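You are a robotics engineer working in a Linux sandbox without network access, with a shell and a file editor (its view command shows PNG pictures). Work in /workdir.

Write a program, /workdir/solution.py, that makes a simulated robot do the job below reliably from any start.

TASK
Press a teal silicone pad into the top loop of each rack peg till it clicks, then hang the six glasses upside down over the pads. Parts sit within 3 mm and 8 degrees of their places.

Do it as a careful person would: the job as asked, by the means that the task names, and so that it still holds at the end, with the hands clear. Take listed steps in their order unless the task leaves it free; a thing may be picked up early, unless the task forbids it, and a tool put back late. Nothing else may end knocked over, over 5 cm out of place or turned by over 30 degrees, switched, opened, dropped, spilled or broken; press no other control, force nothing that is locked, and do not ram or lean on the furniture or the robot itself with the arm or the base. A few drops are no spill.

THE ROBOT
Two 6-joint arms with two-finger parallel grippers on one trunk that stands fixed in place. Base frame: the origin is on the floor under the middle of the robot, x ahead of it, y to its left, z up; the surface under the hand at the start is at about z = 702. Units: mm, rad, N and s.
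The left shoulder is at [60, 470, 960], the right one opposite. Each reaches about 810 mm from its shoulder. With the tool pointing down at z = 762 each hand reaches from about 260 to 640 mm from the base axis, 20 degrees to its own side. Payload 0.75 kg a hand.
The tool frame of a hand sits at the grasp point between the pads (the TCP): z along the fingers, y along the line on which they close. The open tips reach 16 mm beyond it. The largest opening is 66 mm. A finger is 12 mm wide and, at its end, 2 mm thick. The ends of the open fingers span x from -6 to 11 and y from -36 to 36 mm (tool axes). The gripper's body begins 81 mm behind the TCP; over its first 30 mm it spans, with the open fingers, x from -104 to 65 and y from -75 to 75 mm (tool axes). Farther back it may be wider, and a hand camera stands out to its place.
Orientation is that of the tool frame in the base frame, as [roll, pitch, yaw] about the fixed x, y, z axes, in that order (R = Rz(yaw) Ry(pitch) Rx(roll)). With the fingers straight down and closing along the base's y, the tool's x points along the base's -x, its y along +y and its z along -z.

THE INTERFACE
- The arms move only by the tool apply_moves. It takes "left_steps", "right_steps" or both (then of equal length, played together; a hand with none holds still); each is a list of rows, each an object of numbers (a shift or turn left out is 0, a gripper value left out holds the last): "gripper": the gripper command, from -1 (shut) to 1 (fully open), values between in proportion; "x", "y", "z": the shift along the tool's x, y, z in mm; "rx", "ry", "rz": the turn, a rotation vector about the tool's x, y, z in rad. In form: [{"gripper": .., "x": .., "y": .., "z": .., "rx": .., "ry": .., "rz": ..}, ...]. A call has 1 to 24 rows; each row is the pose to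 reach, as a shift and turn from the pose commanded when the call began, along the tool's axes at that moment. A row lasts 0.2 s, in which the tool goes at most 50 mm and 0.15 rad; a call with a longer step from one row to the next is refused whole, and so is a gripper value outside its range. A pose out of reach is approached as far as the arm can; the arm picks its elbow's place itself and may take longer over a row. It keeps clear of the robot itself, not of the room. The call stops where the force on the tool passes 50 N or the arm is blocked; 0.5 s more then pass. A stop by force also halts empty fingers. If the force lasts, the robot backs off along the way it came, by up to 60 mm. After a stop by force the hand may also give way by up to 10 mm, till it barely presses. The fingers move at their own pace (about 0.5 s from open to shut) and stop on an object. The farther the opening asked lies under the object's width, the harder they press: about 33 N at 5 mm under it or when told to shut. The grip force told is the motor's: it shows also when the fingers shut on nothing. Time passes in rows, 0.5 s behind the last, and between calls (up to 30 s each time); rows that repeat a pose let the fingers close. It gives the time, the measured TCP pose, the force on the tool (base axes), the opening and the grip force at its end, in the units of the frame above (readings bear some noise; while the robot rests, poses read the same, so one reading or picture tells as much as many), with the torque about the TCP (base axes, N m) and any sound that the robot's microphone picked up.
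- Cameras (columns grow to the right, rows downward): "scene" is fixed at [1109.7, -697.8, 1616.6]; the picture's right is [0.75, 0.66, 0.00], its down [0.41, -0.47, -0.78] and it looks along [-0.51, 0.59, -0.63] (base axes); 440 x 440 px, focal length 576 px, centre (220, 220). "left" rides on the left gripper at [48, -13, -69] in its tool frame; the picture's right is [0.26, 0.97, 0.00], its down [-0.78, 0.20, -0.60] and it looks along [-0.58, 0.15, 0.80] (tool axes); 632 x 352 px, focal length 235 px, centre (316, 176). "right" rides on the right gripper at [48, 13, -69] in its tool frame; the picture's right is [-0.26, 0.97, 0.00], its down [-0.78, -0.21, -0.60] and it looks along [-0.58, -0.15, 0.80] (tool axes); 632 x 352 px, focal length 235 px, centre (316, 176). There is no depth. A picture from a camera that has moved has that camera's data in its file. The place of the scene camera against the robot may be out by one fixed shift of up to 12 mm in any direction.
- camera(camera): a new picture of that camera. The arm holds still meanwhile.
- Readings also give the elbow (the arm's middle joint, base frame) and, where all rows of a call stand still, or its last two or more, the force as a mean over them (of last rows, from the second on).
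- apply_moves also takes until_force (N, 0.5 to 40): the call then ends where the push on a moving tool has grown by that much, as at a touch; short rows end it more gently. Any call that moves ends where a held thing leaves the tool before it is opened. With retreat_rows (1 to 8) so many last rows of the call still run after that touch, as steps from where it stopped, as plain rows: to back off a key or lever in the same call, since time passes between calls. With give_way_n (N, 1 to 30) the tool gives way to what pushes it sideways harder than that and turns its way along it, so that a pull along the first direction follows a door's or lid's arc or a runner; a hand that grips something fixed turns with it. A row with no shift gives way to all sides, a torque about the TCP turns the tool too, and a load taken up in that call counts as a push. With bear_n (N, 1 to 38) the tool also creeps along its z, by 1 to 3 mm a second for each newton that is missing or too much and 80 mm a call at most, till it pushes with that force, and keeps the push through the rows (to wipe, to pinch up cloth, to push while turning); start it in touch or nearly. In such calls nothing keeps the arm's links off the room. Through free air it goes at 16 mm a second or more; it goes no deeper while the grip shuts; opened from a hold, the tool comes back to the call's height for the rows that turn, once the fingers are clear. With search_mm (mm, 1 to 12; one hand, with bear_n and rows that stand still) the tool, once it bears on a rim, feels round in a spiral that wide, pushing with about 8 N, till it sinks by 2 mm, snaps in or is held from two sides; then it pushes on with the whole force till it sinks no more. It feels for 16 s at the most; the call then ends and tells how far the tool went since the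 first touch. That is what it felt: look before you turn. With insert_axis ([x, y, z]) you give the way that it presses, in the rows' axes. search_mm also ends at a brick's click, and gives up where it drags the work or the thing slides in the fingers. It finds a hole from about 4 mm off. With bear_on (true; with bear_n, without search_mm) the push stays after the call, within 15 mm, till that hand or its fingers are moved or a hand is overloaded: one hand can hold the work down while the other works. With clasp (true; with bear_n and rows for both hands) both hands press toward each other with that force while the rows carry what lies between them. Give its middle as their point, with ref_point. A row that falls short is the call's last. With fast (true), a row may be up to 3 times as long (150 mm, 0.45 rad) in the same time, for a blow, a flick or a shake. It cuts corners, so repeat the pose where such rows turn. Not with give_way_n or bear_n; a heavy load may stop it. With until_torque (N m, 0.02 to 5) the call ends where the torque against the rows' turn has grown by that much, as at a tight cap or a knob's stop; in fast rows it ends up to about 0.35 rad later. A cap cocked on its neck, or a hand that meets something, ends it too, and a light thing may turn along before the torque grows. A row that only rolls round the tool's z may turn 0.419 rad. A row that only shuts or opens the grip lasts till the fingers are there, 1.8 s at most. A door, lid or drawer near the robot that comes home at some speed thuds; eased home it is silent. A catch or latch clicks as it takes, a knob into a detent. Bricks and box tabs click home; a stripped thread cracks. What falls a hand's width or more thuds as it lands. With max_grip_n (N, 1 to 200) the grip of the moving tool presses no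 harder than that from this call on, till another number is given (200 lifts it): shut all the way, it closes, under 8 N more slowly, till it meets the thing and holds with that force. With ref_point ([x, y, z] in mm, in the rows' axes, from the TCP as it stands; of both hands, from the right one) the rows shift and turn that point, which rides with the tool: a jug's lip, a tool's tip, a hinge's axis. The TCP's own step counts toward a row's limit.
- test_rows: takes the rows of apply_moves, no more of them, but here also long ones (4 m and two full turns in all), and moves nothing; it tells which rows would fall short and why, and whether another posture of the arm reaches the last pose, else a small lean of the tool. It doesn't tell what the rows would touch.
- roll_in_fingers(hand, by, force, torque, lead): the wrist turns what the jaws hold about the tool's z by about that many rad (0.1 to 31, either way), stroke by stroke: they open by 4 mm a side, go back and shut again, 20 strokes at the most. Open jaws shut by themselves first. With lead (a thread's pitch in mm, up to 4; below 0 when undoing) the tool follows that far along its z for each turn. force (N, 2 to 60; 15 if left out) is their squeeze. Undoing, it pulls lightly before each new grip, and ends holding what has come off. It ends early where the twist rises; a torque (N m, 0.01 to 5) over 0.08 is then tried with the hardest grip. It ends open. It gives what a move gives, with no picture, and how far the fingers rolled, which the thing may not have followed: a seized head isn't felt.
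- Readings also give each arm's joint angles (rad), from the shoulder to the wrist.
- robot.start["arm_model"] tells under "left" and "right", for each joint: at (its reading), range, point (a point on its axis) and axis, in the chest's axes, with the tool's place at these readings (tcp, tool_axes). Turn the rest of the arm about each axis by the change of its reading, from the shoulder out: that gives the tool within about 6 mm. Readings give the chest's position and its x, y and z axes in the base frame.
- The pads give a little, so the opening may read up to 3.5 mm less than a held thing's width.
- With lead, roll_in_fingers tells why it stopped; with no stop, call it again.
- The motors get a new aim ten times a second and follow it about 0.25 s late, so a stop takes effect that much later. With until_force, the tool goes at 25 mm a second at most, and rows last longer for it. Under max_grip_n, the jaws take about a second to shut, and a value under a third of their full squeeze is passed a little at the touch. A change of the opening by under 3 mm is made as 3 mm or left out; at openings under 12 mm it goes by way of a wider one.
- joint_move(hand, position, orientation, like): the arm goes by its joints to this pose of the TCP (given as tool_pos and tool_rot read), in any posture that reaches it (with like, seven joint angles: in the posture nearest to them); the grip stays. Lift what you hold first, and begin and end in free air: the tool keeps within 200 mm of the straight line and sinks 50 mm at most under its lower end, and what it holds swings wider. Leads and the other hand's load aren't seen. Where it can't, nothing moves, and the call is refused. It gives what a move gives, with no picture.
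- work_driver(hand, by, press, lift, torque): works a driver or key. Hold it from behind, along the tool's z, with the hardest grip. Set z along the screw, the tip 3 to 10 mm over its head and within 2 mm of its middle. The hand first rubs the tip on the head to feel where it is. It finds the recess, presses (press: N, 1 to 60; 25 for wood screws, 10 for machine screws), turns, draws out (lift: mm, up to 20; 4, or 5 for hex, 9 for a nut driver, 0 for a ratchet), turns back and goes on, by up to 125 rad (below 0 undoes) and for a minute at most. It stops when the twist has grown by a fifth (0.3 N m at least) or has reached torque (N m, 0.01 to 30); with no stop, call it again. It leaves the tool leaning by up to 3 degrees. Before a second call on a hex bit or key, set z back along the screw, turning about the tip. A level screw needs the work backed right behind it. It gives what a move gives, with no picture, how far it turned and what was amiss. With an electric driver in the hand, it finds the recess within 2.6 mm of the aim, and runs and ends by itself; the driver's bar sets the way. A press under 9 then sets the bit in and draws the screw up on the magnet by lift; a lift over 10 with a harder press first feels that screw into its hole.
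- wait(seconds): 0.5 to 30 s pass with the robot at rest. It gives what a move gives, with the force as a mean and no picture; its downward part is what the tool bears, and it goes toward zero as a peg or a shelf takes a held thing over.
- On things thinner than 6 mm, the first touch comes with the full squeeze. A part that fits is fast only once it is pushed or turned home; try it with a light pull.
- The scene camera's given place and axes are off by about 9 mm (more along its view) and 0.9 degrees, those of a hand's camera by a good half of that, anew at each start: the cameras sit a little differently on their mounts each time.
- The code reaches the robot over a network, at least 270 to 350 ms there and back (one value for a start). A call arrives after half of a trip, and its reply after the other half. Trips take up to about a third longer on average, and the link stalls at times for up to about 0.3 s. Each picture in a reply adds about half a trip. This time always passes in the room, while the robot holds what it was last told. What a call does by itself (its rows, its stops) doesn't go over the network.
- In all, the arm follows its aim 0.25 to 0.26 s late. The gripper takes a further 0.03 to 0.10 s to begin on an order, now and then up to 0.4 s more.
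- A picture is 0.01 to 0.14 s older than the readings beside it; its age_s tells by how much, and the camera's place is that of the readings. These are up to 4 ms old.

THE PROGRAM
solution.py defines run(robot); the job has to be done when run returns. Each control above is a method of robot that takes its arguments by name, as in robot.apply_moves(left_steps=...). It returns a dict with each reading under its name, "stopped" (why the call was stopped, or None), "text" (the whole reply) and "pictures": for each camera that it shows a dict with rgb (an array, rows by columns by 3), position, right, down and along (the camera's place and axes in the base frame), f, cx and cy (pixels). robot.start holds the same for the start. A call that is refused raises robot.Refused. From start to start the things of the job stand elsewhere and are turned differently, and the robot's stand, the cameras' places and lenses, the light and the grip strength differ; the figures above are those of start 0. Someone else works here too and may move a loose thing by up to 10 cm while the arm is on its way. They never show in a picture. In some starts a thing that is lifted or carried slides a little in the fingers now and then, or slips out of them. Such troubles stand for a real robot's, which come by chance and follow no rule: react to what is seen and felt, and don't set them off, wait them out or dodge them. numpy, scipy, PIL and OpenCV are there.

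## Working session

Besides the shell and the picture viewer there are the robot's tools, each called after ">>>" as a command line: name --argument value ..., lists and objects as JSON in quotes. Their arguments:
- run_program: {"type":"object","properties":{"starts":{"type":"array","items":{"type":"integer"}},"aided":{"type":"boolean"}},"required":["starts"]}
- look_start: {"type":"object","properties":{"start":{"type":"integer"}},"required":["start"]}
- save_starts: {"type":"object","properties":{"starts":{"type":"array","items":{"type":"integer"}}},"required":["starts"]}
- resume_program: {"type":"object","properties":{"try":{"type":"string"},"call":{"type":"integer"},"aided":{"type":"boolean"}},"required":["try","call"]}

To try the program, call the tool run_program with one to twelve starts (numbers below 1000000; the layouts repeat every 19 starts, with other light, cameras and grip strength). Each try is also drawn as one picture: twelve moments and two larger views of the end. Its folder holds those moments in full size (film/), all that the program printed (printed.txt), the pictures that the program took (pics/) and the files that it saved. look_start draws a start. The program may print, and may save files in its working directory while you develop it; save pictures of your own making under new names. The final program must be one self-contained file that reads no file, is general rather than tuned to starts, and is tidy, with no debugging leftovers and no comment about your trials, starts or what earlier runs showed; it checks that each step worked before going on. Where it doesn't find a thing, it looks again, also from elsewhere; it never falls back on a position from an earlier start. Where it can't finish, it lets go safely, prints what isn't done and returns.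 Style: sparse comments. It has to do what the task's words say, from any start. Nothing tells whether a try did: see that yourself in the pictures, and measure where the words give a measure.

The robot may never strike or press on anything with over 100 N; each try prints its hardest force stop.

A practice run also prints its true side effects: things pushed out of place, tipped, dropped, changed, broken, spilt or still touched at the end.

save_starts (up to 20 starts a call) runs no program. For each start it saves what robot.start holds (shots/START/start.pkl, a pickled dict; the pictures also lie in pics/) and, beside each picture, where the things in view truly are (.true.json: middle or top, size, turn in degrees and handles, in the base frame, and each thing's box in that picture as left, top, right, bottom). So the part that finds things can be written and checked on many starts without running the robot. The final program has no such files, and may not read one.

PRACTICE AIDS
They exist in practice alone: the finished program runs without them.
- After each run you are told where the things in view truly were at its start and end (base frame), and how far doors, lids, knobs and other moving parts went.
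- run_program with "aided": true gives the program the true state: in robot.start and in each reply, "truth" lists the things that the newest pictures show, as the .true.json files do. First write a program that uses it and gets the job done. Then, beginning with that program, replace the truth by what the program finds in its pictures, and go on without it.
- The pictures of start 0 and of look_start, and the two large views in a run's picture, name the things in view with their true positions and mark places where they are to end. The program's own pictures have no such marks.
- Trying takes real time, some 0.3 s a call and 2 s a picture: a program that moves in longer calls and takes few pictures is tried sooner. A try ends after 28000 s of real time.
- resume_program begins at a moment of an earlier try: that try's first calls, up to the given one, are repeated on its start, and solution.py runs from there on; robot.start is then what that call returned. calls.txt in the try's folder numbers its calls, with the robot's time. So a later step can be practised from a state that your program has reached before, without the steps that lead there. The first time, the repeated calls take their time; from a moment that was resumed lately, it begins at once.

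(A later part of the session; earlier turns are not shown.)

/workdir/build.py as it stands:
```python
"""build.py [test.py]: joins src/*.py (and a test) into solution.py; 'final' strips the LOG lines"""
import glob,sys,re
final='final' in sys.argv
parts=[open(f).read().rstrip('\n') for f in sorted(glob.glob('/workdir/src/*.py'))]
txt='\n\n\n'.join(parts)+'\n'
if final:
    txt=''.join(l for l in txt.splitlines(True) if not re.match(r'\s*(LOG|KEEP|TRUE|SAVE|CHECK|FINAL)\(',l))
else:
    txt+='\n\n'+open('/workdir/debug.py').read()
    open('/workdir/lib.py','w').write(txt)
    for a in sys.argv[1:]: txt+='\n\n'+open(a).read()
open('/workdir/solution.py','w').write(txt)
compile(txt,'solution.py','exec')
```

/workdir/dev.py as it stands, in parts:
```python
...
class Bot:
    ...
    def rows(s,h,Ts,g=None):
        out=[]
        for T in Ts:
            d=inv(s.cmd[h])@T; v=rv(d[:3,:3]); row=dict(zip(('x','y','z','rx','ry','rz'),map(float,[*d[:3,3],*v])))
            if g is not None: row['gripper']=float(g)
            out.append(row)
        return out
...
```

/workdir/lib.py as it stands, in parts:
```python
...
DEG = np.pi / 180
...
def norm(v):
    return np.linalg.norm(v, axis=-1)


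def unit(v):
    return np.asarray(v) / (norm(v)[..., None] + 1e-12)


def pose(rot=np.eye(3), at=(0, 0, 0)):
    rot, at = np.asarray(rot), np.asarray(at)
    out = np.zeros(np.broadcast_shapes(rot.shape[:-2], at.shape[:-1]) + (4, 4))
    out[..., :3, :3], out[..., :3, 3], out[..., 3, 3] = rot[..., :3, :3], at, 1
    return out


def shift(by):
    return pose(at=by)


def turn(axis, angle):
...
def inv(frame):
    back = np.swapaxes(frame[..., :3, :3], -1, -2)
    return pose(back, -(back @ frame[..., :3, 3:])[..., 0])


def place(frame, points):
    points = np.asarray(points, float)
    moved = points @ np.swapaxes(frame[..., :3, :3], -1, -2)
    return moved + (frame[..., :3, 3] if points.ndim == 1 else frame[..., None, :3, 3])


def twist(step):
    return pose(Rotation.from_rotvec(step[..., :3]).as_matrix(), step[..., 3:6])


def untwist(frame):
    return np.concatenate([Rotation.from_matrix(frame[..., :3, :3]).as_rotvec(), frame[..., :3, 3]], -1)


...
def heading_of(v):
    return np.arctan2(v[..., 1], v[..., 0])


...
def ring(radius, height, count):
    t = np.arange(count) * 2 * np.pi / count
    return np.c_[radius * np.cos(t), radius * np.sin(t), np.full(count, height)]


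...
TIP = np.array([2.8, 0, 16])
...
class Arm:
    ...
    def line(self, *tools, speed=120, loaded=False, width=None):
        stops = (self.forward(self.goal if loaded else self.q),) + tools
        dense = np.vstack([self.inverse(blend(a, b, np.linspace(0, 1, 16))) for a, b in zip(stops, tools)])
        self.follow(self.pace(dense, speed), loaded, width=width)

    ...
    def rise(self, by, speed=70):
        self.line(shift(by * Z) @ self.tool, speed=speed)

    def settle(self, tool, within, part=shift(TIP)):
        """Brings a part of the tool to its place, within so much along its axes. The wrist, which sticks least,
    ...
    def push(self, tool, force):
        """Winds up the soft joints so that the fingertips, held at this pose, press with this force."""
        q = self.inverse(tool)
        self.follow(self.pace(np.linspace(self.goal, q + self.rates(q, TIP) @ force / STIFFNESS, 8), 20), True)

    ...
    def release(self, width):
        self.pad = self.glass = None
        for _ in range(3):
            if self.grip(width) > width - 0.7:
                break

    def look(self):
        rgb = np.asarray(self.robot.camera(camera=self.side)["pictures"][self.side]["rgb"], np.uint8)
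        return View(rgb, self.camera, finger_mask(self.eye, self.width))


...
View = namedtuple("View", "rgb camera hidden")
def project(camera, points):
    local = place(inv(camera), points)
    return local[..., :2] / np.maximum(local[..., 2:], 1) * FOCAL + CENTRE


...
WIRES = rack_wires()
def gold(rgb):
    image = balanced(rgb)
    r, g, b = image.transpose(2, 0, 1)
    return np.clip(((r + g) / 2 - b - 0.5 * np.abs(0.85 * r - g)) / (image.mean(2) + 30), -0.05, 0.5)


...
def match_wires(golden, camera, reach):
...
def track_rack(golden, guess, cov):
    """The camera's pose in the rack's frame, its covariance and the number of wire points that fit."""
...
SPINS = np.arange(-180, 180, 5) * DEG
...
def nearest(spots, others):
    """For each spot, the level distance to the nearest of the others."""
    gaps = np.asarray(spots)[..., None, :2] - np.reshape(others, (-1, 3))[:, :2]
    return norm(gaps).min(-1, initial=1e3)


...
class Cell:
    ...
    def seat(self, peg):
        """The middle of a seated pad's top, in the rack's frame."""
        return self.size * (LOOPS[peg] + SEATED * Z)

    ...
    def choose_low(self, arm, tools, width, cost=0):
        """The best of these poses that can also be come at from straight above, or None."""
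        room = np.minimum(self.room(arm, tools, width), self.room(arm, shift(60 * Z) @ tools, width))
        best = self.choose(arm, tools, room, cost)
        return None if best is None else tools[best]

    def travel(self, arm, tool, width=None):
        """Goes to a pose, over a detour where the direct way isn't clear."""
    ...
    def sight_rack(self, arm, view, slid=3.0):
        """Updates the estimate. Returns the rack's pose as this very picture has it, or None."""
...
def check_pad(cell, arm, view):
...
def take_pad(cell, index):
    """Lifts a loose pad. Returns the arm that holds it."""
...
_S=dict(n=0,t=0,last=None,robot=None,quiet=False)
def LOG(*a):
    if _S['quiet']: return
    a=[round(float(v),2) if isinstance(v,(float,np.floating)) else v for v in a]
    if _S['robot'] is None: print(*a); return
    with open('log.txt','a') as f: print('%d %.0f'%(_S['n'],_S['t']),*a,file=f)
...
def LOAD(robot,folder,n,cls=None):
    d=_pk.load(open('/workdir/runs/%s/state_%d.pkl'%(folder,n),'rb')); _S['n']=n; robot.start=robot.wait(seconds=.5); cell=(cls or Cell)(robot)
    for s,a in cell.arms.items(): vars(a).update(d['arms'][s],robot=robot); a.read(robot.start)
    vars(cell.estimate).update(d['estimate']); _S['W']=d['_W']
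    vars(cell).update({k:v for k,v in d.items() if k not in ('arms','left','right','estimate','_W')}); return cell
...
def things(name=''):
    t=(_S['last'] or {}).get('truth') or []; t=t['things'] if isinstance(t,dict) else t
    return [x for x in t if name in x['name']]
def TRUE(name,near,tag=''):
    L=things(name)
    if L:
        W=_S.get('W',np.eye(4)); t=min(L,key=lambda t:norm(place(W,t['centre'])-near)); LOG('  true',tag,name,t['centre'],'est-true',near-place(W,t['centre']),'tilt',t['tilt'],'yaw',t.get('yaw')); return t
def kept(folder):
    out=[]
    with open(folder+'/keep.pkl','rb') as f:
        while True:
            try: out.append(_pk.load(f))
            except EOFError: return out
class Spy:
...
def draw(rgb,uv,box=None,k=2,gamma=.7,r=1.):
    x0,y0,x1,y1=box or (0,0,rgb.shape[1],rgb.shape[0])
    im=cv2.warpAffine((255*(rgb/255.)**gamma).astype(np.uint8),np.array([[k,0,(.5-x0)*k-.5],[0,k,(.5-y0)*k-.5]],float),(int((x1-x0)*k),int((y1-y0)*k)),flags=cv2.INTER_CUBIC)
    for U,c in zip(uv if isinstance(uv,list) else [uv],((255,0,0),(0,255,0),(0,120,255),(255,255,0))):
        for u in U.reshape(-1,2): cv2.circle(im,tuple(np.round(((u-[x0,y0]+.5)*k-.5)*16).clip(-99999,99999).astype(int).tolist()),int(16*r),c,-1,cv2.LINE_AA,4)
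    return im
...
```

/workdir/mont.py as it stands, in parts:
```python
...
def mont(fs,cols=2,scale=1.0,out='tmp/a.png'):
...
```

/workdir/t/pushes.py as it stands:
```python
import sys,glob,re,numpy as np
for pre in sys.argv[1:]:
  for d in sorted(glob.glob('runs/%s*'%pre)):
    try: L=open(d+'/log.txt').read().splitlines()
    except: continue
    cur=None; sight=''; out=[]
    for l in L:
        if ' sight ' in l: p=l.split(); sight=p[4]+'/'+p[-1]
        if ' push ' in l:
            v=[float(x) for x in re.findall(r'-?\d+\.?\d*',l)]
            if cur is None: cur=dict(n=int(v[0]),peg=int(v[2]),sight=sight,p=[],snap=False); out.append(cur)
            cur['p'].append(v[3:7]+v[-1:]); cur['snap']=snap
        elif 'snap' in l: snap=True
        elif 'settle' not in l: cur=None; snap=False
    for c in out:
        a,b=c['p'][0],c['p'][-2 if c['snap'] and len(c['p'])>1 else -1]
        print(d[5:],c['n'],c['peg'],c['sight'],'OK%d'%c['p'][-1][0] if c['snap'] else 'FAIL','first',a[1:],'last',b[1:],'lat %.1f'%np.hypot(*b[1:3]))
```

```bash
cd /workdir && grep SAVED runs/048_start1/log.txt | sed -n 6,9p; cat > t/e11.py <<'EOF'
def run(robot):
    robot=Spy(robot); cell=LOAD(robot,'048_start1',198); arm=cell.right
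    for peg,way in zip(range(6),(X,Y,-X,-Y,X,-X)):
        take_pad(cell,int(np.argmin(nearest(cell.pads,np.array([400,-400,0.])))))
        tool = cell.choose_low(arm, cell.rack @ shift(cell.seat(peg)) @ turn(2, SPINS) @ inv(arm.pad), 46)
        seated = inv(cell.rack) @ tool @ arm.pad
        cell.travel(arm, shift(60 * Z) @ tool)
        arm.line(shift(14 * Z) @ tool, speed=60); robot.wait(seconds=8)
        view = arm.look(); check_pad(cell, arm, view); rack = cell.sight_rack(arm, view)
        tool0 = (cell.rack if rack is None else rack) @ seated @ inv(arm.pad)
        for off in (4,3,2,1,0,-1):
            tool=shift(off*way)@tool0
            arm.line(shift(14 * Z) @ tool, speed=60)
            arm.settle(shift(9.5 * Z) @ tool, (0.6, 0.6, 1.5)); arm.heard=''
            arm.line(shift(3 * Z) @ tool, speed=12, loaded=True); P=[]
            for force in (5, 19, 33):
                if "snap" not in arm.heard:
                    arm.push(tool, -force * Z); P.append((place(arm.tool, TIP) - place(tool0, TIP)).round(1))
            arm.look(); t=min(things('silicone'),key=lambda t:norm(place(_S['W'],t['centre'])-tool[:3,3]))
            LOG('try',peg,off*way[:2],*P,arm.heard,t['centre'],t['tilt'])
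            if "snap" not in arm.heard and peg%2 and off<=3:
                for o in np.arange(off-1,-3,-1.):
                    arm.push(shift(o*way)@tool0,-12*Z); LOG('   drag',o,(place(arm.tool, TIP) - place(tool0, TIP)).round(1),arm.heard)
                arm.push(arm.tool,-33*Z); LOG('   end',(place(arm.tool, TIP) - place(tool0, TIP)).round(1),arm.heard)
            arm.push(arm.tool, -2 * Z)
            if "snap" in arm.heard: break
        arm.release(46); arm.rise(45); arm.look(); TRUE('silicone',tool[:3,3]); cell.padded.add(peg)
EOF
python build.py t/e11.py
```

```text
162 366 SAVED 162 clear_way
179 404 SAVED 179 bring_rack
198 439 SAVED 198 fit_next_pad
261 557 SAVED 261 fit_next_pad
```

>>> resume_program --try "048_start1" --call 198 --aided true

```text
start 1: the program ran to its end; ended at 1012 s after 275 calls; force stops 0; side effects: drip tray was pushed out of place; picture: runs/049_start1/film.png
truly, at the start (base frame, mm): embossed glass middle [371.0, 392.0, 764.0], turned 136.0 degrees; embossed glass middle [561.0, 312.0, 764.0], turned 93.0 degrees; embossed glass middle [418.0, 177.0, 764.0], turned 144.0 degrees; embossed glass middle [552.0, 142.0, 764.0], turned 24.0 degrees; embossed glass middle [695.0, 306.0, 764.0], turned 107.0 degrees; embossed glass middle [699.0, 152.0, 764.0], turned 84.0 degrees; silicone pad middle [366.0, -76.0, 720.0], turned -110.0 degrees; silicone pad middle [368.0, -395.0, 720.0], turned 88.0 degrees; silicone pad middle [212.0, -242.0, 720.0], turned -22.0 degrees; silicone pad middle [454.0, -246.0, 720.0], turned 103.0 degrees; silicone pad middle [386.0, -332.0, 720.0], turned -69.0 degrees; silicone pad middle [396.0, -205.0, 720.0], turned -6.0 degrees; glass rack middle [546.0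, -65.0, 826.0], turned -91.0 degrees; drip tray middle [546.0, -65.0, 720.0], turned -91.0 degrees; folded paper middle [516.0, -364.0, 717.0], its own corners [[521.0, -301.0, 725.0], [505.0, -426.0, 712.0], [512.0, -427.0, 712.0], [526.0, -301.0, 725.0]], 100% lying open; folded paper middle [618.0, -305.0, 719.0], its own corners [[554.0, -357.0, 720.0], [652.0, -313.0, 712.0], [620.0, -271.0, 712.0], [551.0, -353.0, 720.0]], 100% lying open
truly, at the end (base frame, mm): embossed glass middle [371.0, 392.0, 764.0], turned 136.0 degrees; embossed glass middle [561.0, 312.0, 764.0], turned 93.0 degrees; embossed glass middle [418.0, 177.0, 764.0], turned 144.0 degrees; embossed glass middle [552.0, 142.0, 764.0], turned 24.0 degrees; embossed glass middle [695.0, 306.0, 764.0], turned 107.0 degrees; embossed glass middle [699.0, 152.0, 764.0], turned 84.0 degrees; silicone pad middle [382.0, -272.0, 882.0], turned -123.0 degrees; silicone pad middle [507.0, -132.0, 882.0], turned 115.0 degrees; silicone pad middle [287.0, -187.0, 882.0], turned -82.0 degrees; silicone pad middle [444.0, -203.0, 882.0], turned 147.0 degrees; silicone pad middle [412.0, -46.0, 882.0], turned -101.0 degrees; silicone pad middle [349.0, -117.0, 882.0], turned -158.0 degrees; glass rack middle [402.0, -153.0, 826.0], turned -132.0 degrees; drip tray middle [404.0, -154.0, 720.0], turned -132.0 degrees; folded paper middle [516.0, -364.0, 717.0], its own corners [[521.0, -301.0, 725.0], [505.0, -426.0, 712.0], [512.0, -427.0, 712.0], [526.0, -301.0, 725.0]], 100% lying open; folded paper middle [618.0, -305.0, 719.0], its own corners [[554.0, -357.0, 720.0], [652.0, -313.0, 712.0], [620.0, -271.0, 712.0], [551.0, -353.0, 720.0]], 100% lying open
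```

```bash
cd /workdir && ./L | grep -v 'detour\|settle\|None snap'
```

```text
/workdir/runs/049_start1
201 446 pad right [361.07 -397.96 726.17] [-0.5 2.68 -0.47] 0.88 lean 0.0
206 455 held [-0.74 0.01 0.29] 1.0 31.5
210 471 held [-0.27 0.04 0.25] 0.94 31.5
220 489 try 0 [4. 0.] [4.1 0.5 4.9] [4.3 0.7 4.4] [2.9 -0.5 1.6] [508.0, -134.0, 885.0] 11
240 525 try 0 [3. 0.] [2. 0.2 2.2] [2.4 0.4 0.2] [2.6 0.6 -0.5] [507.0, -133.0, 883.0] 4
250 546 try 0 [2. 0.] [1.2 -0.6 0.5] [0.9 -0.3 -0.3] [1.3 -0.5 -1.6] snap [506.0, -135.0, 882.0] 0
254 555 true silicone [507.0, -134.0, 882.0] est-true [4.73 4.39 14.78] tilt 0 yaw 114.0
257 562 pad right [281.47 -393.56 727.79] [-2.42 1.14 1.15] 1.0 lean 15.0
263 572 held [0.05 -0.03 -1.39] 1.0 31.5
267 588 held [-0.01 0.03 -0.11] 0.97 31.5
274 601 try 1 [0. 4.] [0.5 4.9 -0.9] [0.8 4.9 -1.3] [1.1 5. -1.6] [443.0, -201.0, 882.0] 1
282 616 try 1 [0. 3.] [0.1 2.9 0.3] [3.5 2.4 -1.2] snap [446.0, -204.0, 882.0] 0
286 624 true silicone [446.0, -203.0, 882.0] est-true [3.19 3.85 15.36] tilt 0 yaw 147.0
288 628 pad right [292.07 -479.7 727.6 ] [-0.1 2.99 0.96] 1.0 lean 15.0
295 640 held [0.12 -0.05 -1.23] 1.0 31.5
299 655 held [0.05 -0. -0.16] 1.0 31.5
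307 669 try 2 [-4. -0.] [-3.6 -0.4 -0.4] [-3.3 -0.5 -0.7] [-3. -0.5 -0.9] [380.0, -272.0, 882.0] 1
315 684 try 2 [-3. -0.] [-2.5 0.6 0.3] [-2.6 0.3 -0.6] [-2.3 0.2 -0.8] [381.0, -271.0, 882.0] 1
328 707 try 2 [-2. -0.] [-0.7 0.5 1. ] [-0.4 0.5 -1. ] [-0.2 0.6 -1.2] [383.0, -271.0, 882.0] 1
336 722 try 2 [-1. -0.] [0.1 0.8 0.7] [0.6 0.7 0.4] [0.6 0.7 -1.2] [384.0, -271.0, 882.0] 1
344 737 try 2 [-0. -0.] [1.6 0.3 0.4] [1.3 0.2 -0.8] snap [385.0, -271.0, 882.0] 1
348 744 true silicone [385.0, -271.0, 882.0] est-true [7.07 3.93 14.99] tilt 0 yaw -123.0
350 750 pad right [255.21 -321.18 727.87] [-0.66 2.85 1.23] 1.0 lean 15.0
355 759 held [-0.46 -0.02 -0.48] 1.0 31.5
359 776 held [-0.08 0.05 0.24] 0.91 31.5
371 797 try 3 [-0. -4.] [-0.5 -4. 0.3] [-0.5 -4. 0.1] [-0.2 -4. -0.2] [413.0, -49.0, 882.0] 0
384 822 try 3 [-0. -3.] [-1.5 -2.5 1.5] [-1.3 -2.4 1. ] [-1. -3. -0.4] snap [412.0, -49.0, 882.0] 0
388 831 true silicone [412.0, -48.0, 882.0] est-true [8.08 -3.38 14.57] tilt 0 yaw -101.0
390 836 pad right [256.67 -55.83 727.58] [0.1 2.02 0.94] 0.92 lean 0.0
395 844 held [-0.65 0. 0.53] 0.97 31.5
399 859 held [-0.57 0.42 1.16] 0.84 32.4
407 874 try 4 [4. 0.] [4.6 0.9 3.2] [4.5 0.8 3.1] [4.6 0.9 2.7] [356.0, -120.0, 882.0] 0
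415 892 try 4 [3. 0.] [2.9 1.5 3.2] [2.9 1.5 2.9] [3. 1.5 2.6] [354.0, -119.0, 882.0] 1
426 913 try 4 [2. 0.] [2.1 1.8 3.6] [2.2 1.4 2.5] [2.3 1.4 2.2] [354.0, -119.0, 882.0] 1
433 928 try 4 [1. 0.] [1.3 1.4 3.9] [-0.1 3.1 2.6] snap [351.0, -118.0, 882.0] 1
437 935 true silicone [350.0, -117.0, 882.0] est-true [7.7 -2. 11.53] tilt 0 yaw -158.0
439 939 pad right [254.72 27.09 727.41] [0.3 1.92 0.77] 0.9 lean 0.0
443 946 held [-1.12 -0.02 1.03] 1.0 31.5
447 962 held [-0.64 0.23 1.22] 0.94 32.4
455 976 try 5 [-4. -0.] [-3.5 0.9 6.2] [-2.4 1.2 4.6] [-1.9 1.2 3.4] [286.0, -186.0, 884.0] 11
463 992 try 5 [-3. -0.] [-2.2 0.8 4.2] [-2.1 0.8 4. ] [-2. 0.8 3.7] [286.0, -186.0, 884.0] 10
464 996 drag 2.0 [-2. 0.7 3.9] 
465 997 drag 1.0 [-2. 0.7 3.9] 
466 998 drag 0.0 [-1.8 0.6 3.8] 
467 1000 drag -1.0 [-1.4 0.5 3.7] 
468 1001 drag -2.0 [-0.9 0.7 3.2] 
469 1004 end [-1.3 0.7 2.1] 
473 1011 true silicone [287.0, -187.0, 882.0] est-true [4.83 1.73 13.39] tilt 0 yaw -82.0
```

```bash
cd /workdir && sed -i "s/'first',a\[1:\],'last',b\[1:\],'lat %.1f'%np.hypot(\*b\[1:3\]))/'first',a[1:4],'end',c['p'][-1][1:4])/" t/pushes.py && python t/pushes.py 048 | cut -c5-; grep ' sight ' runs/049*/log.txt | sed 's/  */ /g'; python - <<'EOF'
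import sys; sys.path.insert(0,'/workdir')
from lib import *; from mont import mont
ims=[]
for k in kept('runs/049_start1'):
    if k['tag']=='press':
        v=View(*k['view']); ims.append(draw(v.rgb,project(v.camera,place(k['rack'],k['size']*WIRES[:,:3])) if k['rack'] is not None else np.zeros((1,2)),None,1.25,r=.9))
mont(ims,2)
EOF
```

```text
start1 220 0 76/42.95 FAIL first [-1.01, -0.31, 0.77] end [-0.47, -0.23, -0.17]
start1 236 0 76/42.52 FAIL first [-0.93, -0.1, 1.37] end [-0.55, -0.01, 0.21]
start1 256 0 81/55.71 OK12 first [0.35, 0.54, 2.51] end [1.93, -1.29, 1.7]
start1 273 1 76/60.41 OK12 first [0.29, 0.24, 1.59] end [0.45, 0.01, 0.5]
start1 294 2 50/13.66 OK26 first [2.15, 0.9, 1.29] end [2.44, 0.97, -0.54]
start1 325 3 59/3.43 OK12 first [0.11, 0.17, 1.95] end [-0.04, -0.56, 1.18]
start1 361 4 69/8.36 OK19 first [0.15, 1.09, 1.64] end [-0.0, 0.8, 0.52]
start1 385 5 81/4.7 OK19 first [-0.08, 0.88, 4.11] end [0.35, 0.56, 2.91]
start2 212 0 29/2.98 OK19 first [-0.63, -0.68, 2.08] end [-0.44, -0.59, 0.89]
start2 234 1 44/2.24 OK19 first [0.34, 0.06, 1.48] end [0.23, -0.33, 0.08]
start2 254 2 31/15.98 OK19 first [0.16, -0.62, 1.74] end [0.22, -1.05, 0.65]
start2 273 3 85/4.29 OK19 first [0.38, -0.08, 1.25] end [0.6, -0.04, 0.06]
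start2 300 4 68/0.97 OK5 first [-1.16, -0.13, 2.72] end [-1.16, -0.13, 2.72]
start2 319 5 57/10.42 FAIL first [1.03, 0.02, 4.5] end [1.97, -0.3, 2.85]
start2 330 5 54/15.88 FAIL first [0.37, 0.44, 3.65] end [0.39, 0.58, 2.94]
start2 342 5 57/5.97 FAIL first [-0.47, -0.26, 3.55] end [-0.1, -0.16, 3.13]
start2 407 5 56/1.4 OK5 first [-0.24, -0.51, 3.72] end [-0.24, -0.51, 3.72]
start3 214 0 31/3.27 FAIL first [-0.71, 1.04, 2.07] end [-0.06, 0.87, 0.28]
start3 226 0 37/1.41 OK33 first [0.31, -1.02, 2.57] end [0.73, -0.81, 1.56]
start3 252 1 71/74.81 FAIL first [-0.62, 1.68, 1.01] end [-0.39, 1.3, 1.01]
start3 264 1 56/0.54 OK26 first [0.16, 0.29, 3.84] end [0.31, -0.06, 2.86]
start3 289 2 40/20.87 OK26 first [0.91, 0.17, 5.15] end [1.11, -0.47, 4.13]
start3 313 3 69/3.85 OK26 first [-0.5, -1.05, 1.7] end [-0.17, -0.9, 0.52]
start3 336 4 81/5.76 OK19 first [1.79, 1.64, 3.08] end [1.88, 1.07, 1.88]
start3 358 5 86/6.44 OK19 first [-0.52, -0.16, 4.72] end [-0.15, -0.65, 4.02]
210 471 sight right 54 [ 0.21 -0.5 0.17] [ 4. -0.25 0.65] 4.21
267 588 sight right 59 [ 0.05 -0.71 -0.44] [ 3.22 -0.26 0.59] 11.91
299 655 sight right 53 [ 0.15 -0.08 0.95] [-3.59 -4.53 -1.33] 4.74
359 776 sight right 96 [ 0.34 -0.23 0.13] [-2.58 0.84 1.35] 3.69
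399 859 sight right 83 [ 0.25 -0.23 0.24] [4.85 1.48 0.21] 3.41
447 962 sight right 54 [ 0.07 0.73 -0.87] [-6.07 1.89 2.15] 2.4Traceback (most recent call last):
  File "<stdin>", line 7, in <module>
  File "/workdir/mont.py", line 5, in mont
    w=int(max(i.width for i in ims)*scale);h=int(max(i.height for i in ims)*scale)
          ~~~^^^^^^^^^^^^^^^^^^^^^^
ValueError: max() iterable argument is empty
```

View /workdir/tmp/a.png

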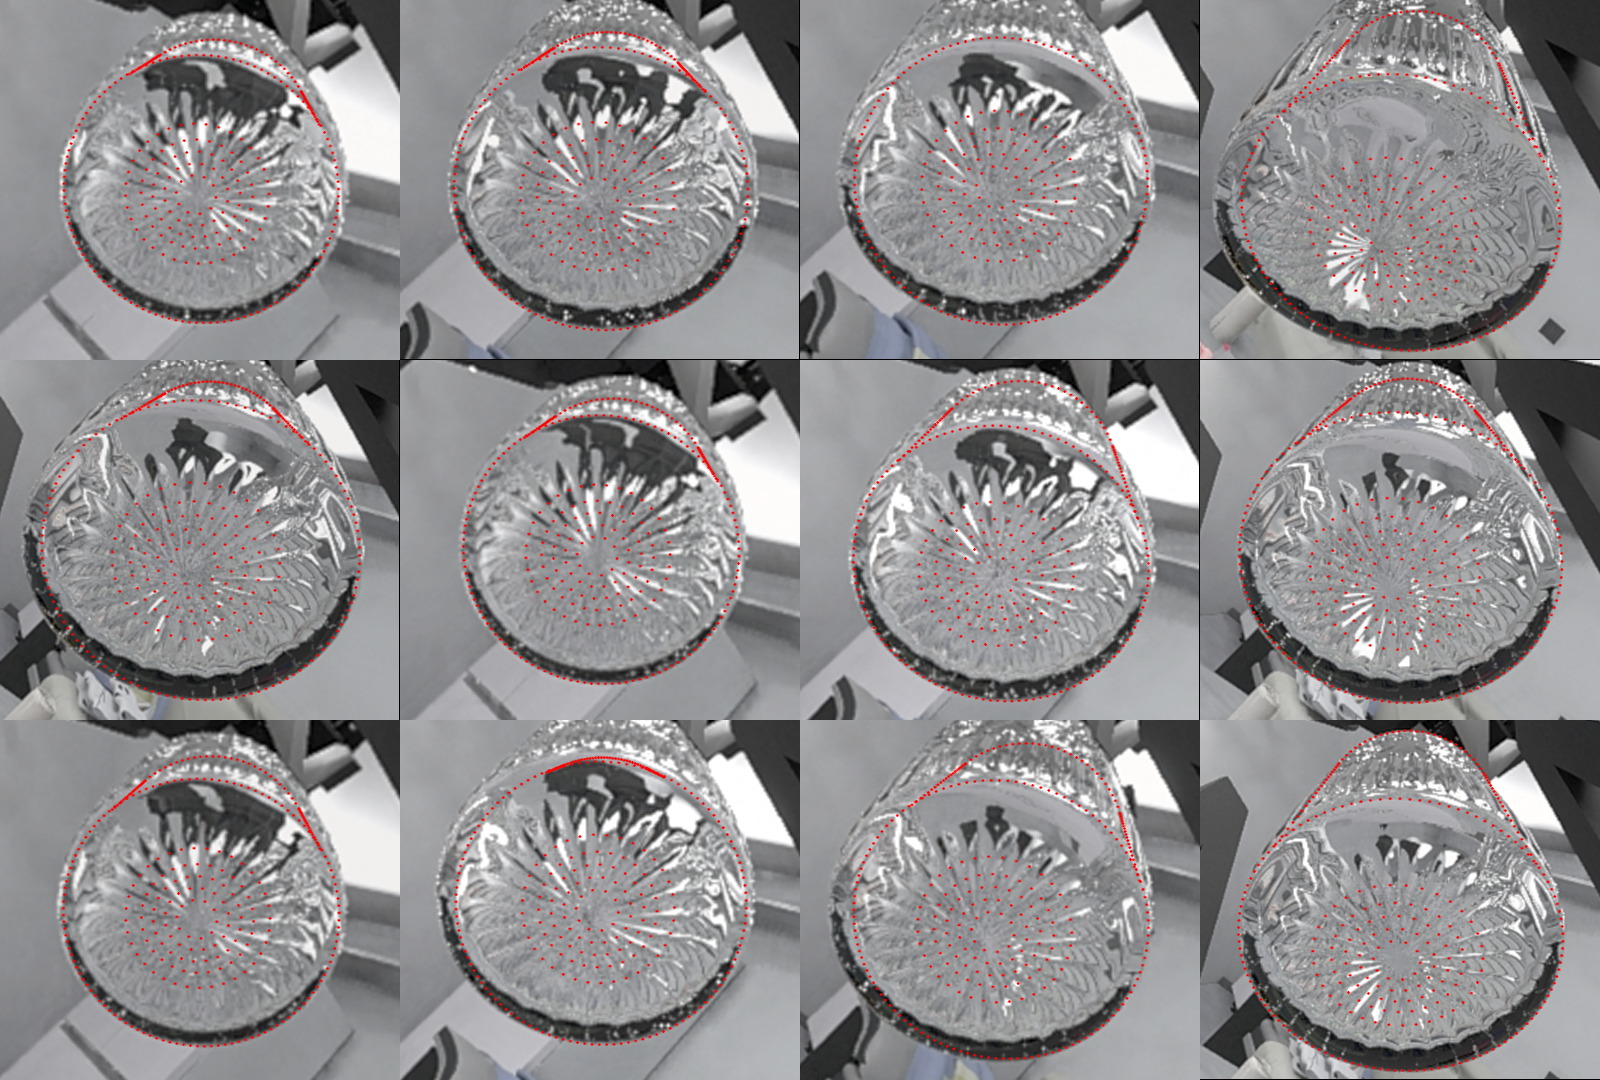

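```bash
cd /workdir && cat > t/o11.py <<'EOF'
import sys; sys.path.insert(0,'/workdir')
from lib import *; from mont import mont
ims=[]
for d,ns in (('048_start1',(210,270)),('048_start3',(205,246)),('048_start2',(250,314))):
  for k in kept('runs/'+d):
    if k['tag']=='press' and k['n'] in ns:
        v=View(*k['view']); t=[t for t in k['truth'] if t['name']=='glass rack'][0]; size=k['size']
        R=k['W']@pose(turn(2,(t['yaw']+90)*DEG),(*t['centre'][:2],t['foot_top_z'][0]))
        g=inv(R)@v.camera; g[:3,3]/=size
        cam,noise,count=track_rack(gold(v.rgb),g,np.diag(np.square([.02]*3+[4]*3)))
        print(d,k['n'],count,untwist(inv(g)@cam)*[57,57,57,1,1,1],np.sqrt(np.diag(noise))*[57,57,57,1,1,1])
        m=match_wires(gold(v.rgb),cam,2)
        ims.append(draw(v.rgb,[project(cam,WIRES[:,:3]),m[1]],None,1.4,r=1.))
mont(ims,2)
EOF
python t/o11.py
```

```text
048_start1 210 79 [ 1.78 -0.99  0.32 -0.4   4.36  2.77] [0.09 0.07 0.07 0.22 0.34 0.22]
048_start1 270 74 [ 1.84 -0.78  0.59  0.01  4.54  0.87] [0.09 0.07 0.06 0.25 0.29 0.18]
048_start3 205 35 [-0.09  0.61 -0.14 -2.08 -2.54  2.21] [0.12 0.13 0.11 0.34 0.44 0.32]
048_start3 246 70 [ 2.16 -0.45  0.17 -0.13  3.53  2.72] [0.09 0.07 0.07 0.27 0.29 0.17]
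048_start2 250 29 [-0.19 -0.86  0.1   0.37 -1.91  3.96] [0.13 0.21 0.14 0.54 0.44 0.35]
048_start2 314 55 [ 0.4   0.09  0.69 -0.79  0.47 -2.38] [0.1  0.12 0.09 0.41 0.29 0.31]
```

View /workdir/tmp/a.png

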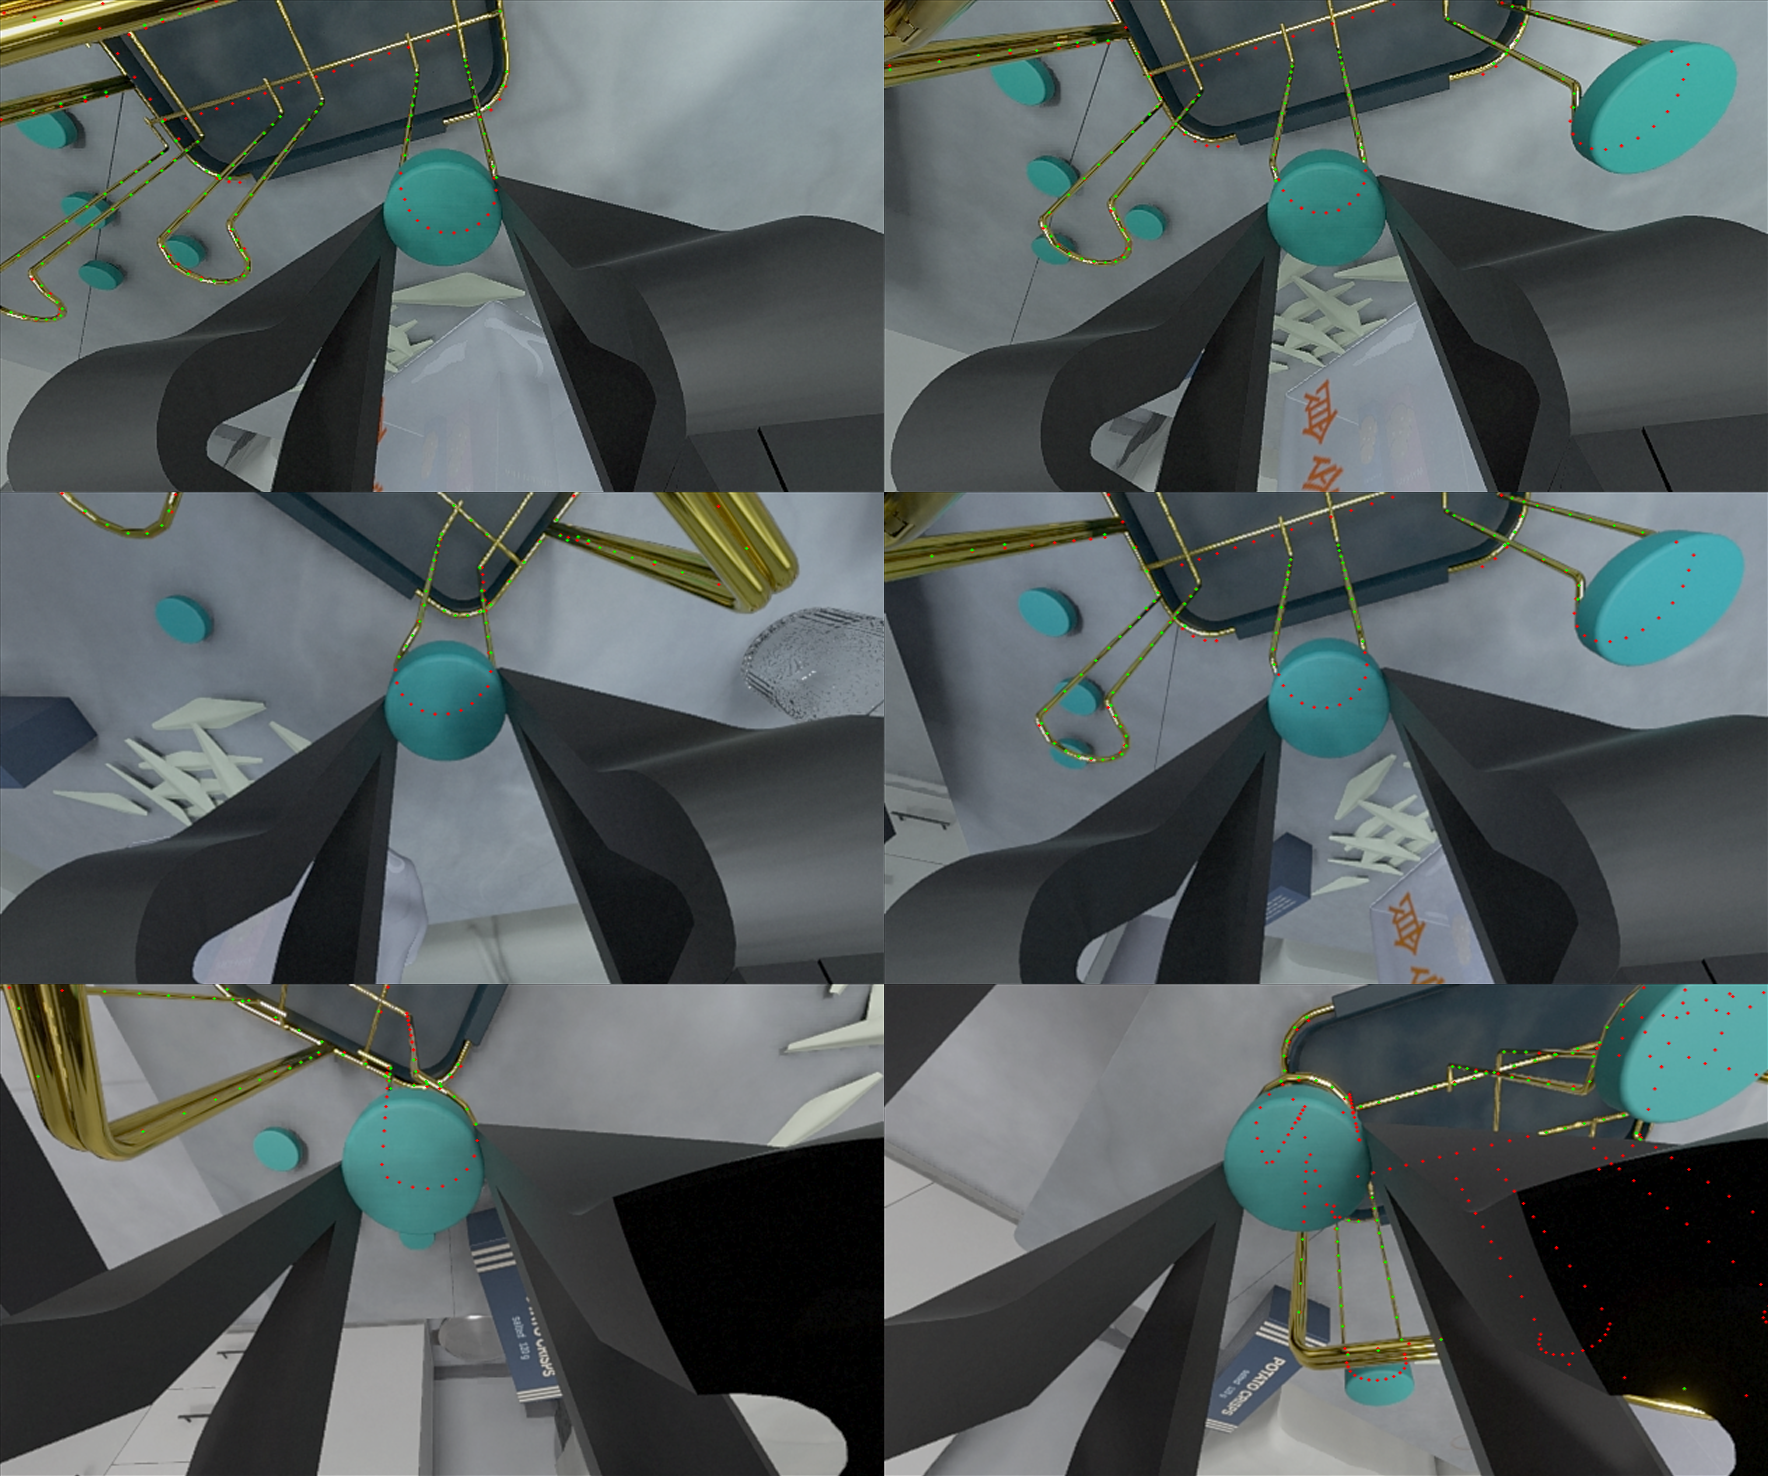

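```bash
cd /workdir && cat > t/ba4.py <<'EOF'
import sys,glob,pickle,os; sys.path.insert(0,'/workdir')
import lib
from lib import *; from mont import mont
P0=dict(lxp=63.8,lxm=62.8,lzp=164.8,lzm=164.8,kp=7.8,km=7.8,kzp=0,kzm=0,fp=24.8,fm=24.8,half=14.9,halff=14.9,r=15.1,rx=15.1,y0=85.7,y1=-8.1,y2=-101.9,y3=85.7,y4=-8.1,y5=-101.9,
  railp=25.3,railm=25.3,railz=29.3,endy=128.1,endz=7.4,cr=29.7,cx=52.8,cy=98.4,p0=127.9,p1=122.6,barz=198,hump=27.5,humpw=42.4,humpz=198,bow=0)
names=list(P0); p0=np.array(list(P0.values()),float)
def model(p):
    q=dict(zip(names,p)); rows=[]
    def wire(points,radius):
        points=np.asarray(points,float); rows.append(np.c_[(points[1:]+points[:-1])/2,unit(np.diff(points,axis=0)),[radius]*(len(points)-1)])
    for k in range(6):
        s='p' if k<3 else 'm'; out=X if k<3 else -X
        loop=out*q['lx'+s]+Y*q['y%d'%k]+Z*q['lz'+s]
        knee,foot=loop-q['k'+s]*out+q['kz'+s]*Z,loop-q['f'+s]*out-130.3*Z
        for h in (-Y,Y):
            wire(np.linspace(foot+h*q['halff'],knee+h*q['half'],11)+q['bow']*np.outer(1-np.linspace(-1,1,11)**2,out),1.25); wire(np.linspace(knee,loop,3)+h*q['half'],1.25)
        t=np.linspace(0,np.pi,11)[:,None]; wire(loop+q['r']*Y*np.cos(t)+q['rx']*out*np.sin(t),1.25)
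    for s in (-1,1):
        x=q['railp'] if s>0 else -q['railm']
        wire(np.linspace((x,-100,q['railz']),(x,100,q['railz']),17),1.6)
        wire(np.linspace((-45,q['endy']*s,q['endz']),(45,q['endy']*s,q['endz']),7),3)
        for a in (-1,1): wire((ring(q['cr'],q['endz'],20)[:6]+[q['cx'],q['cy'],0])*[a,s,1],3)
        wire(np.linspace((0,q['p0']*s,30),(0,q['p1']*s,185),11),3.7)
        wire(np.linspace((0,70*s,q['barz']),(0,110*s,q['barz']),5),3.7)
    y=np.linspace(-50,50,11); wire(np.c_[0*y,y,q['humpz']+q['hump']*np.cos(y/q['humpw'])],3.7)
    return np.vstack(rows)
if not os.path.exists('tmp/ba4.pkl'):
    V=[]
    for d in sorted(glob.glob('runs/048*'))+['runs/036_start0']:
        for k in kept(d):
            if k['tag'] not in ('press','pad','held') or not isinstance(k.get('view'),tuple): continue
            if V and V[-1][3]==(d,k['n']): continue
            t=[t for t in k['truth'] if t['name']=='glass rack']
            if not t: continue
            t=t[0]; v=View(*k['view']); size=k.get('size',1)
            R=k['W']@pose(turn(2,(t['yaw']+90)*DEG),(*t['centre'][:2],t['foot_top_z'][0])); g=inv(R)@v.camera; g[:3,3]/=size
            G=gold(v.rgb); cam,noise,count=track_rack(G,g,np.diag(np.square([.006]*3+[3]*3)))
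            if count>=35 and norm(untwist(inv(g)@cam)[:3])<.05: V.append([G,cam,g,(d,k['n']),count])
    pickle.dump(V,open('tmp/ba4.pkl','wb'))
V=pickle.load(open('tmp/ba4.pkl','rb')); print(len(V),sum(v[4] for v in V))
p=p0.copy(); sig=np.full(len(p),2.); sig[names.index('endz')]=sig[names.index('p0')]=.02
for reach in (7,7,5,5,4,3,3,2,2,2):
    lib.WIRES=W=model(p); dW=np.array([(model(p+1e-3*e)-W)[:,:3]/1e-3 for e in np.eye(len(p))]); tree=cKDTree(W[:,:3])
    H=np.diag(1/sig**2); b=H@(p0-p); back=[]; res=[]
    for v in V:
        pts,seen,nrm=match_wires(v[0],v[1],reach); idx=tree.query(pts)[1]
        f=lambda cam,pts:((project(cam,pts)-seen)*nrm).sum(-1)
        r=f(v[1],pts); A=((f(v[1]@twist(1e-5*np.eye(6)),pts)-r)/1e-5).T; B=((f(v[1],pts+1e-3*dW[:,idx])-r)/1e-3).T
        w=1/(1+(r/(reach/4))**2)/.7**2; pr=1/np.square([.004]*3+[3]*3)*reach**2; e=untwist(inv(v[2])@v[1])
        AA=(A.T*w)@A+np.diag(pr); AB=(A.T*w)@B; Ar=(A.T*w)@r+pr*e
        H+=(B.T*w)@B-AB.T@np.linalg.solve(AA,AB); b-=(B.T*w)@r-AB.T@np.linalg.solve(AA,Ar); back.append((AA,AB,Ar)); res.append(r)
    dp=np.linalg.solve(H,b); p+=dp
    for v,(AA,AB,Ar) in zip(V,back): v[1]=v[1]@twist(-np.linalg.solve(AA,Ar+AB@dp))
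    res=np.concatenate(res); print(reach,len(res),(abs(res)<.6).sum(),np.median(abs(res)).round(3))
print({n:(float(a),round(float(c),1)) for n,a,c in zip(names,p0,p)})
print(np.array([untwist(inv(v[2])@v[1])[:3]*57 for v in V]).std(0))
EOF
python t/ba4.py
```

```text
39 2247
7 3626 2182 0.41
7 3615 2238 0.437
5 3551 2340 0.402
5 3541 2441 0.37
4 3496 2469 0.355
3 3432 2537 0.317
3 3429 2604 0.293
2 3345 2634 0.274
2 3350 2695 0.252
2 3345 2716 0.241
{'lxp': (63.8, 64.2), 'lxm': (62.8, 63.3), 'lzp': (164.8, 165.0), 'lzm': (164.8, 165.0), 'kp': (7.8, 8.4), 'km': (7.8, 8.6), 'kzp': (0.0, -2.1), 'kzm': (0.0, -0.9), 'fp': (24.8, 20.2), 'fm': (24.8, 26.2), 'half': (14.9, 15.1), 'halff': (14.9, 15.0), 'r': (15.1, 15.7), 'rx': (15.1, 15.5), 'y0': (85.7, 86.8), 'y1': (-8.1, -8.6), 'y2': (-101.9, -101.8), 'y3': (85.7, 86.7), 'y4': (-8.1, -8.7), 'y5': (-101.9, -102.0), 'railp': (25.3, 26.1), 'railm': (25.3, 24.9), 'railz': (29.3, 29.0), 'endy': (128.1, 129.6), 'endz': (7.4, 7.4), 'cr': (29.7, 30.6), 'cx': (52.8, 53.1), 'cy': (98.4, 98.9), 'p0': (127.9, 127.9), 'p1': (122.6, 123.3), 'barz': (198.0, 198.3), 'hump': (27.5, 28.0), 'humpw': (42.4, 42.1), 'humpz': (198.0, 198.2), 'bow': (0.0, 0.1)}
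[0.05 0.1  0.14]
```

```bash
cd /workdir && python - <<'EOF'
import json,glob,collections,numpy as np,sys
sys.path.insert(0,'/workdir')
from lib import *
D=collections.defaultdict(set)
def add(t):
    for x in t:
        if 'centre' in x and not any(w in x['name'] for w in ('embossed','silicone','rack','tray')):
            D[x['name']].add((*x['centre'][:2],x.get('top_z',x.get('foot_top_z',[0,0])[1]),*x.get('size',[0,0,0])))
for f in glob.glob('/workdir/shots/*/pics/*.true.json'):
    t=json.load(open(f)); add(t['things'] if isinstance(t,dict) else t)
for d in glob.glob('runs/0[34]*'):
    try:
        for k in kept(d): add(k['truth'])
    except Exception as e: pass
for k,v in D.items():
    v=np.array(list(v)); print(k,len(v),v.min(0),v.max(0))
EOF
```

```text
folded paper 44 [ 502. -504.  709.    0.    0.    0.] [700. -66. 731.   0.   0.   0.]
tea box flap 3 [ 546. -483.    0.    0.    0.    0.] [ 840. -257.    0.    0.    0.    0.]
hair tie packet 5 [614. 321. 720.   0.   0.   0.] [879. 702. 730.   0.   0.   0.]
crisp box 5 [ 425. -645.  747.  266.   71.   44.] [ 583. -407.  777.  291.   74.   48.]
left table drawer 3 [300. 464.   0.   0.   0.   0.] [577. 627.   0.   0.   0.   0.]
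empty cake cup 4 [776.  78. 737.  53.  53.  34.] [875. 378. 749.  59.  59.  39.]
cotton pad 3 [745. 376. 718.  48.  47.   3.] [937. 686. 724.  53.  53.   4.]
cotton pad bag 4 [748. 376. 719.   0.   0.   0.] [940. 685. 730.   0.   0.   0.]
desiccant sachet 4 [808.  27. 708.   0.   0.   0.] [897. 335. 719.   0.   0.   0.]
drink bottle 4 [875. 166. 914.  69.  69. 213.] [1000.  506.  925.   69.   69.  213.]
tall tea box 1 [ 878. -300.  935.   63.   63.  232.] [ 878. -300.  935.   63.   63.  232.]
bottle flip cap 2 [885. 258.   0.   0.   0.   0.] [1000.  467.    0.    0.    0.    0.]
tissue roll 1 [872. 536. 818.  65.  65. 115.] [872. 536. 818.  65.  65. 115.]
tissue sheet 2 [870. 524. 811.   0.   0.   0.] [884. 550. 813.   0.   0.   0.]
```

```bash
cd /workdir && cat > t/clutter.py <<'EOF'
import json,glob,collections,numpy as np,sys,re
sys.path.insert(0,'/workdir')
from lib import *
D=collections.defaultdict(dict); R={}
def add(s,t):
    for x in t:
        if any(w in x['name'] for w in ('tea box','crisp','drink bottle','tissue roll','bag')) and 'centre' in x and 'cotton' not in x['name']: D[s%19].setdefault(x['name'][:9],x['centre'])
for f in glob.glob('/workdir/shots/*/pics/*.true.json'):
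    t=json.load(open(f)); t=t['things'] if isinstance(t,dict) else t; s=int(f.split('/')[3]); add(s,t)
    for x in t:
        if x['name']=='glass rack': R[s%19]=pose(turn(2,(x['yaw']+90)*DEG),(*x['centre'][:2],x['foot_top_z'][0]))
for d in glob.glob('runs/*'):
    try:
        for k in kept(d): add(int(d.split('start')[1]),k['truth'])
    except Exception as e: pass
for s in sorted(R): print(s,R[s][:2,3].round(),round(heading_of(R[s][:3,0])/DEG),' '.join('%s %s r%s'%(n,np.int32(c),np.int32(place(inv(R[s]),c)[:2])) for n,c in D[s].items()))
EOF
python t/clutter.py | sed 's/  */ /g'
```

```text
0 [574. 17.] 5 crisp box [ 517 -528 724] r[-104 -537] tea box f [ 840 -257 953] r[ 241 -296] drink bot [999 300 808] r[448 244] tall tea [ 878 -300 819] r[ 275 -342]
1 [546. -65.] -1 crisp box [ 425 -600 736] r[-111 -537] drink bot [1000 166 818] r[449 238]
2 [521. 138.] 18 crisp box [ 583 -407 733] r[-109 -537] drink bot [875 506 815] r[450 240]
3 [560. -97.] 8 crisp box [ 526 -645 740] r[-109 -537] tissue ro [872 536 760] r[397 583] drink bot [971 204 809] r[448 240]
4 [594. -22.] 16 
5 [573. 38.] 16 
6 [609. 81.] 10 
7 [578. -60.] 7 
8 [ 550. -115.] 1 
9 [ 560. -154.] -7 
10 [561. 56.] 10 
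11 [557. -36.] 6 
12 [593. 11.] 12 
13 [536. 110.] 11 tea box f [ 572 -287 784] r[ -40 -396]
14 [579. 20.] 6 
15 [599. -12.] 11 
16 [564. 1.] 10 
17 [554. 20.] 15 
18 [558. -45.] 4 tea box f [ 546 -483 795] r[ -42 -436]
```

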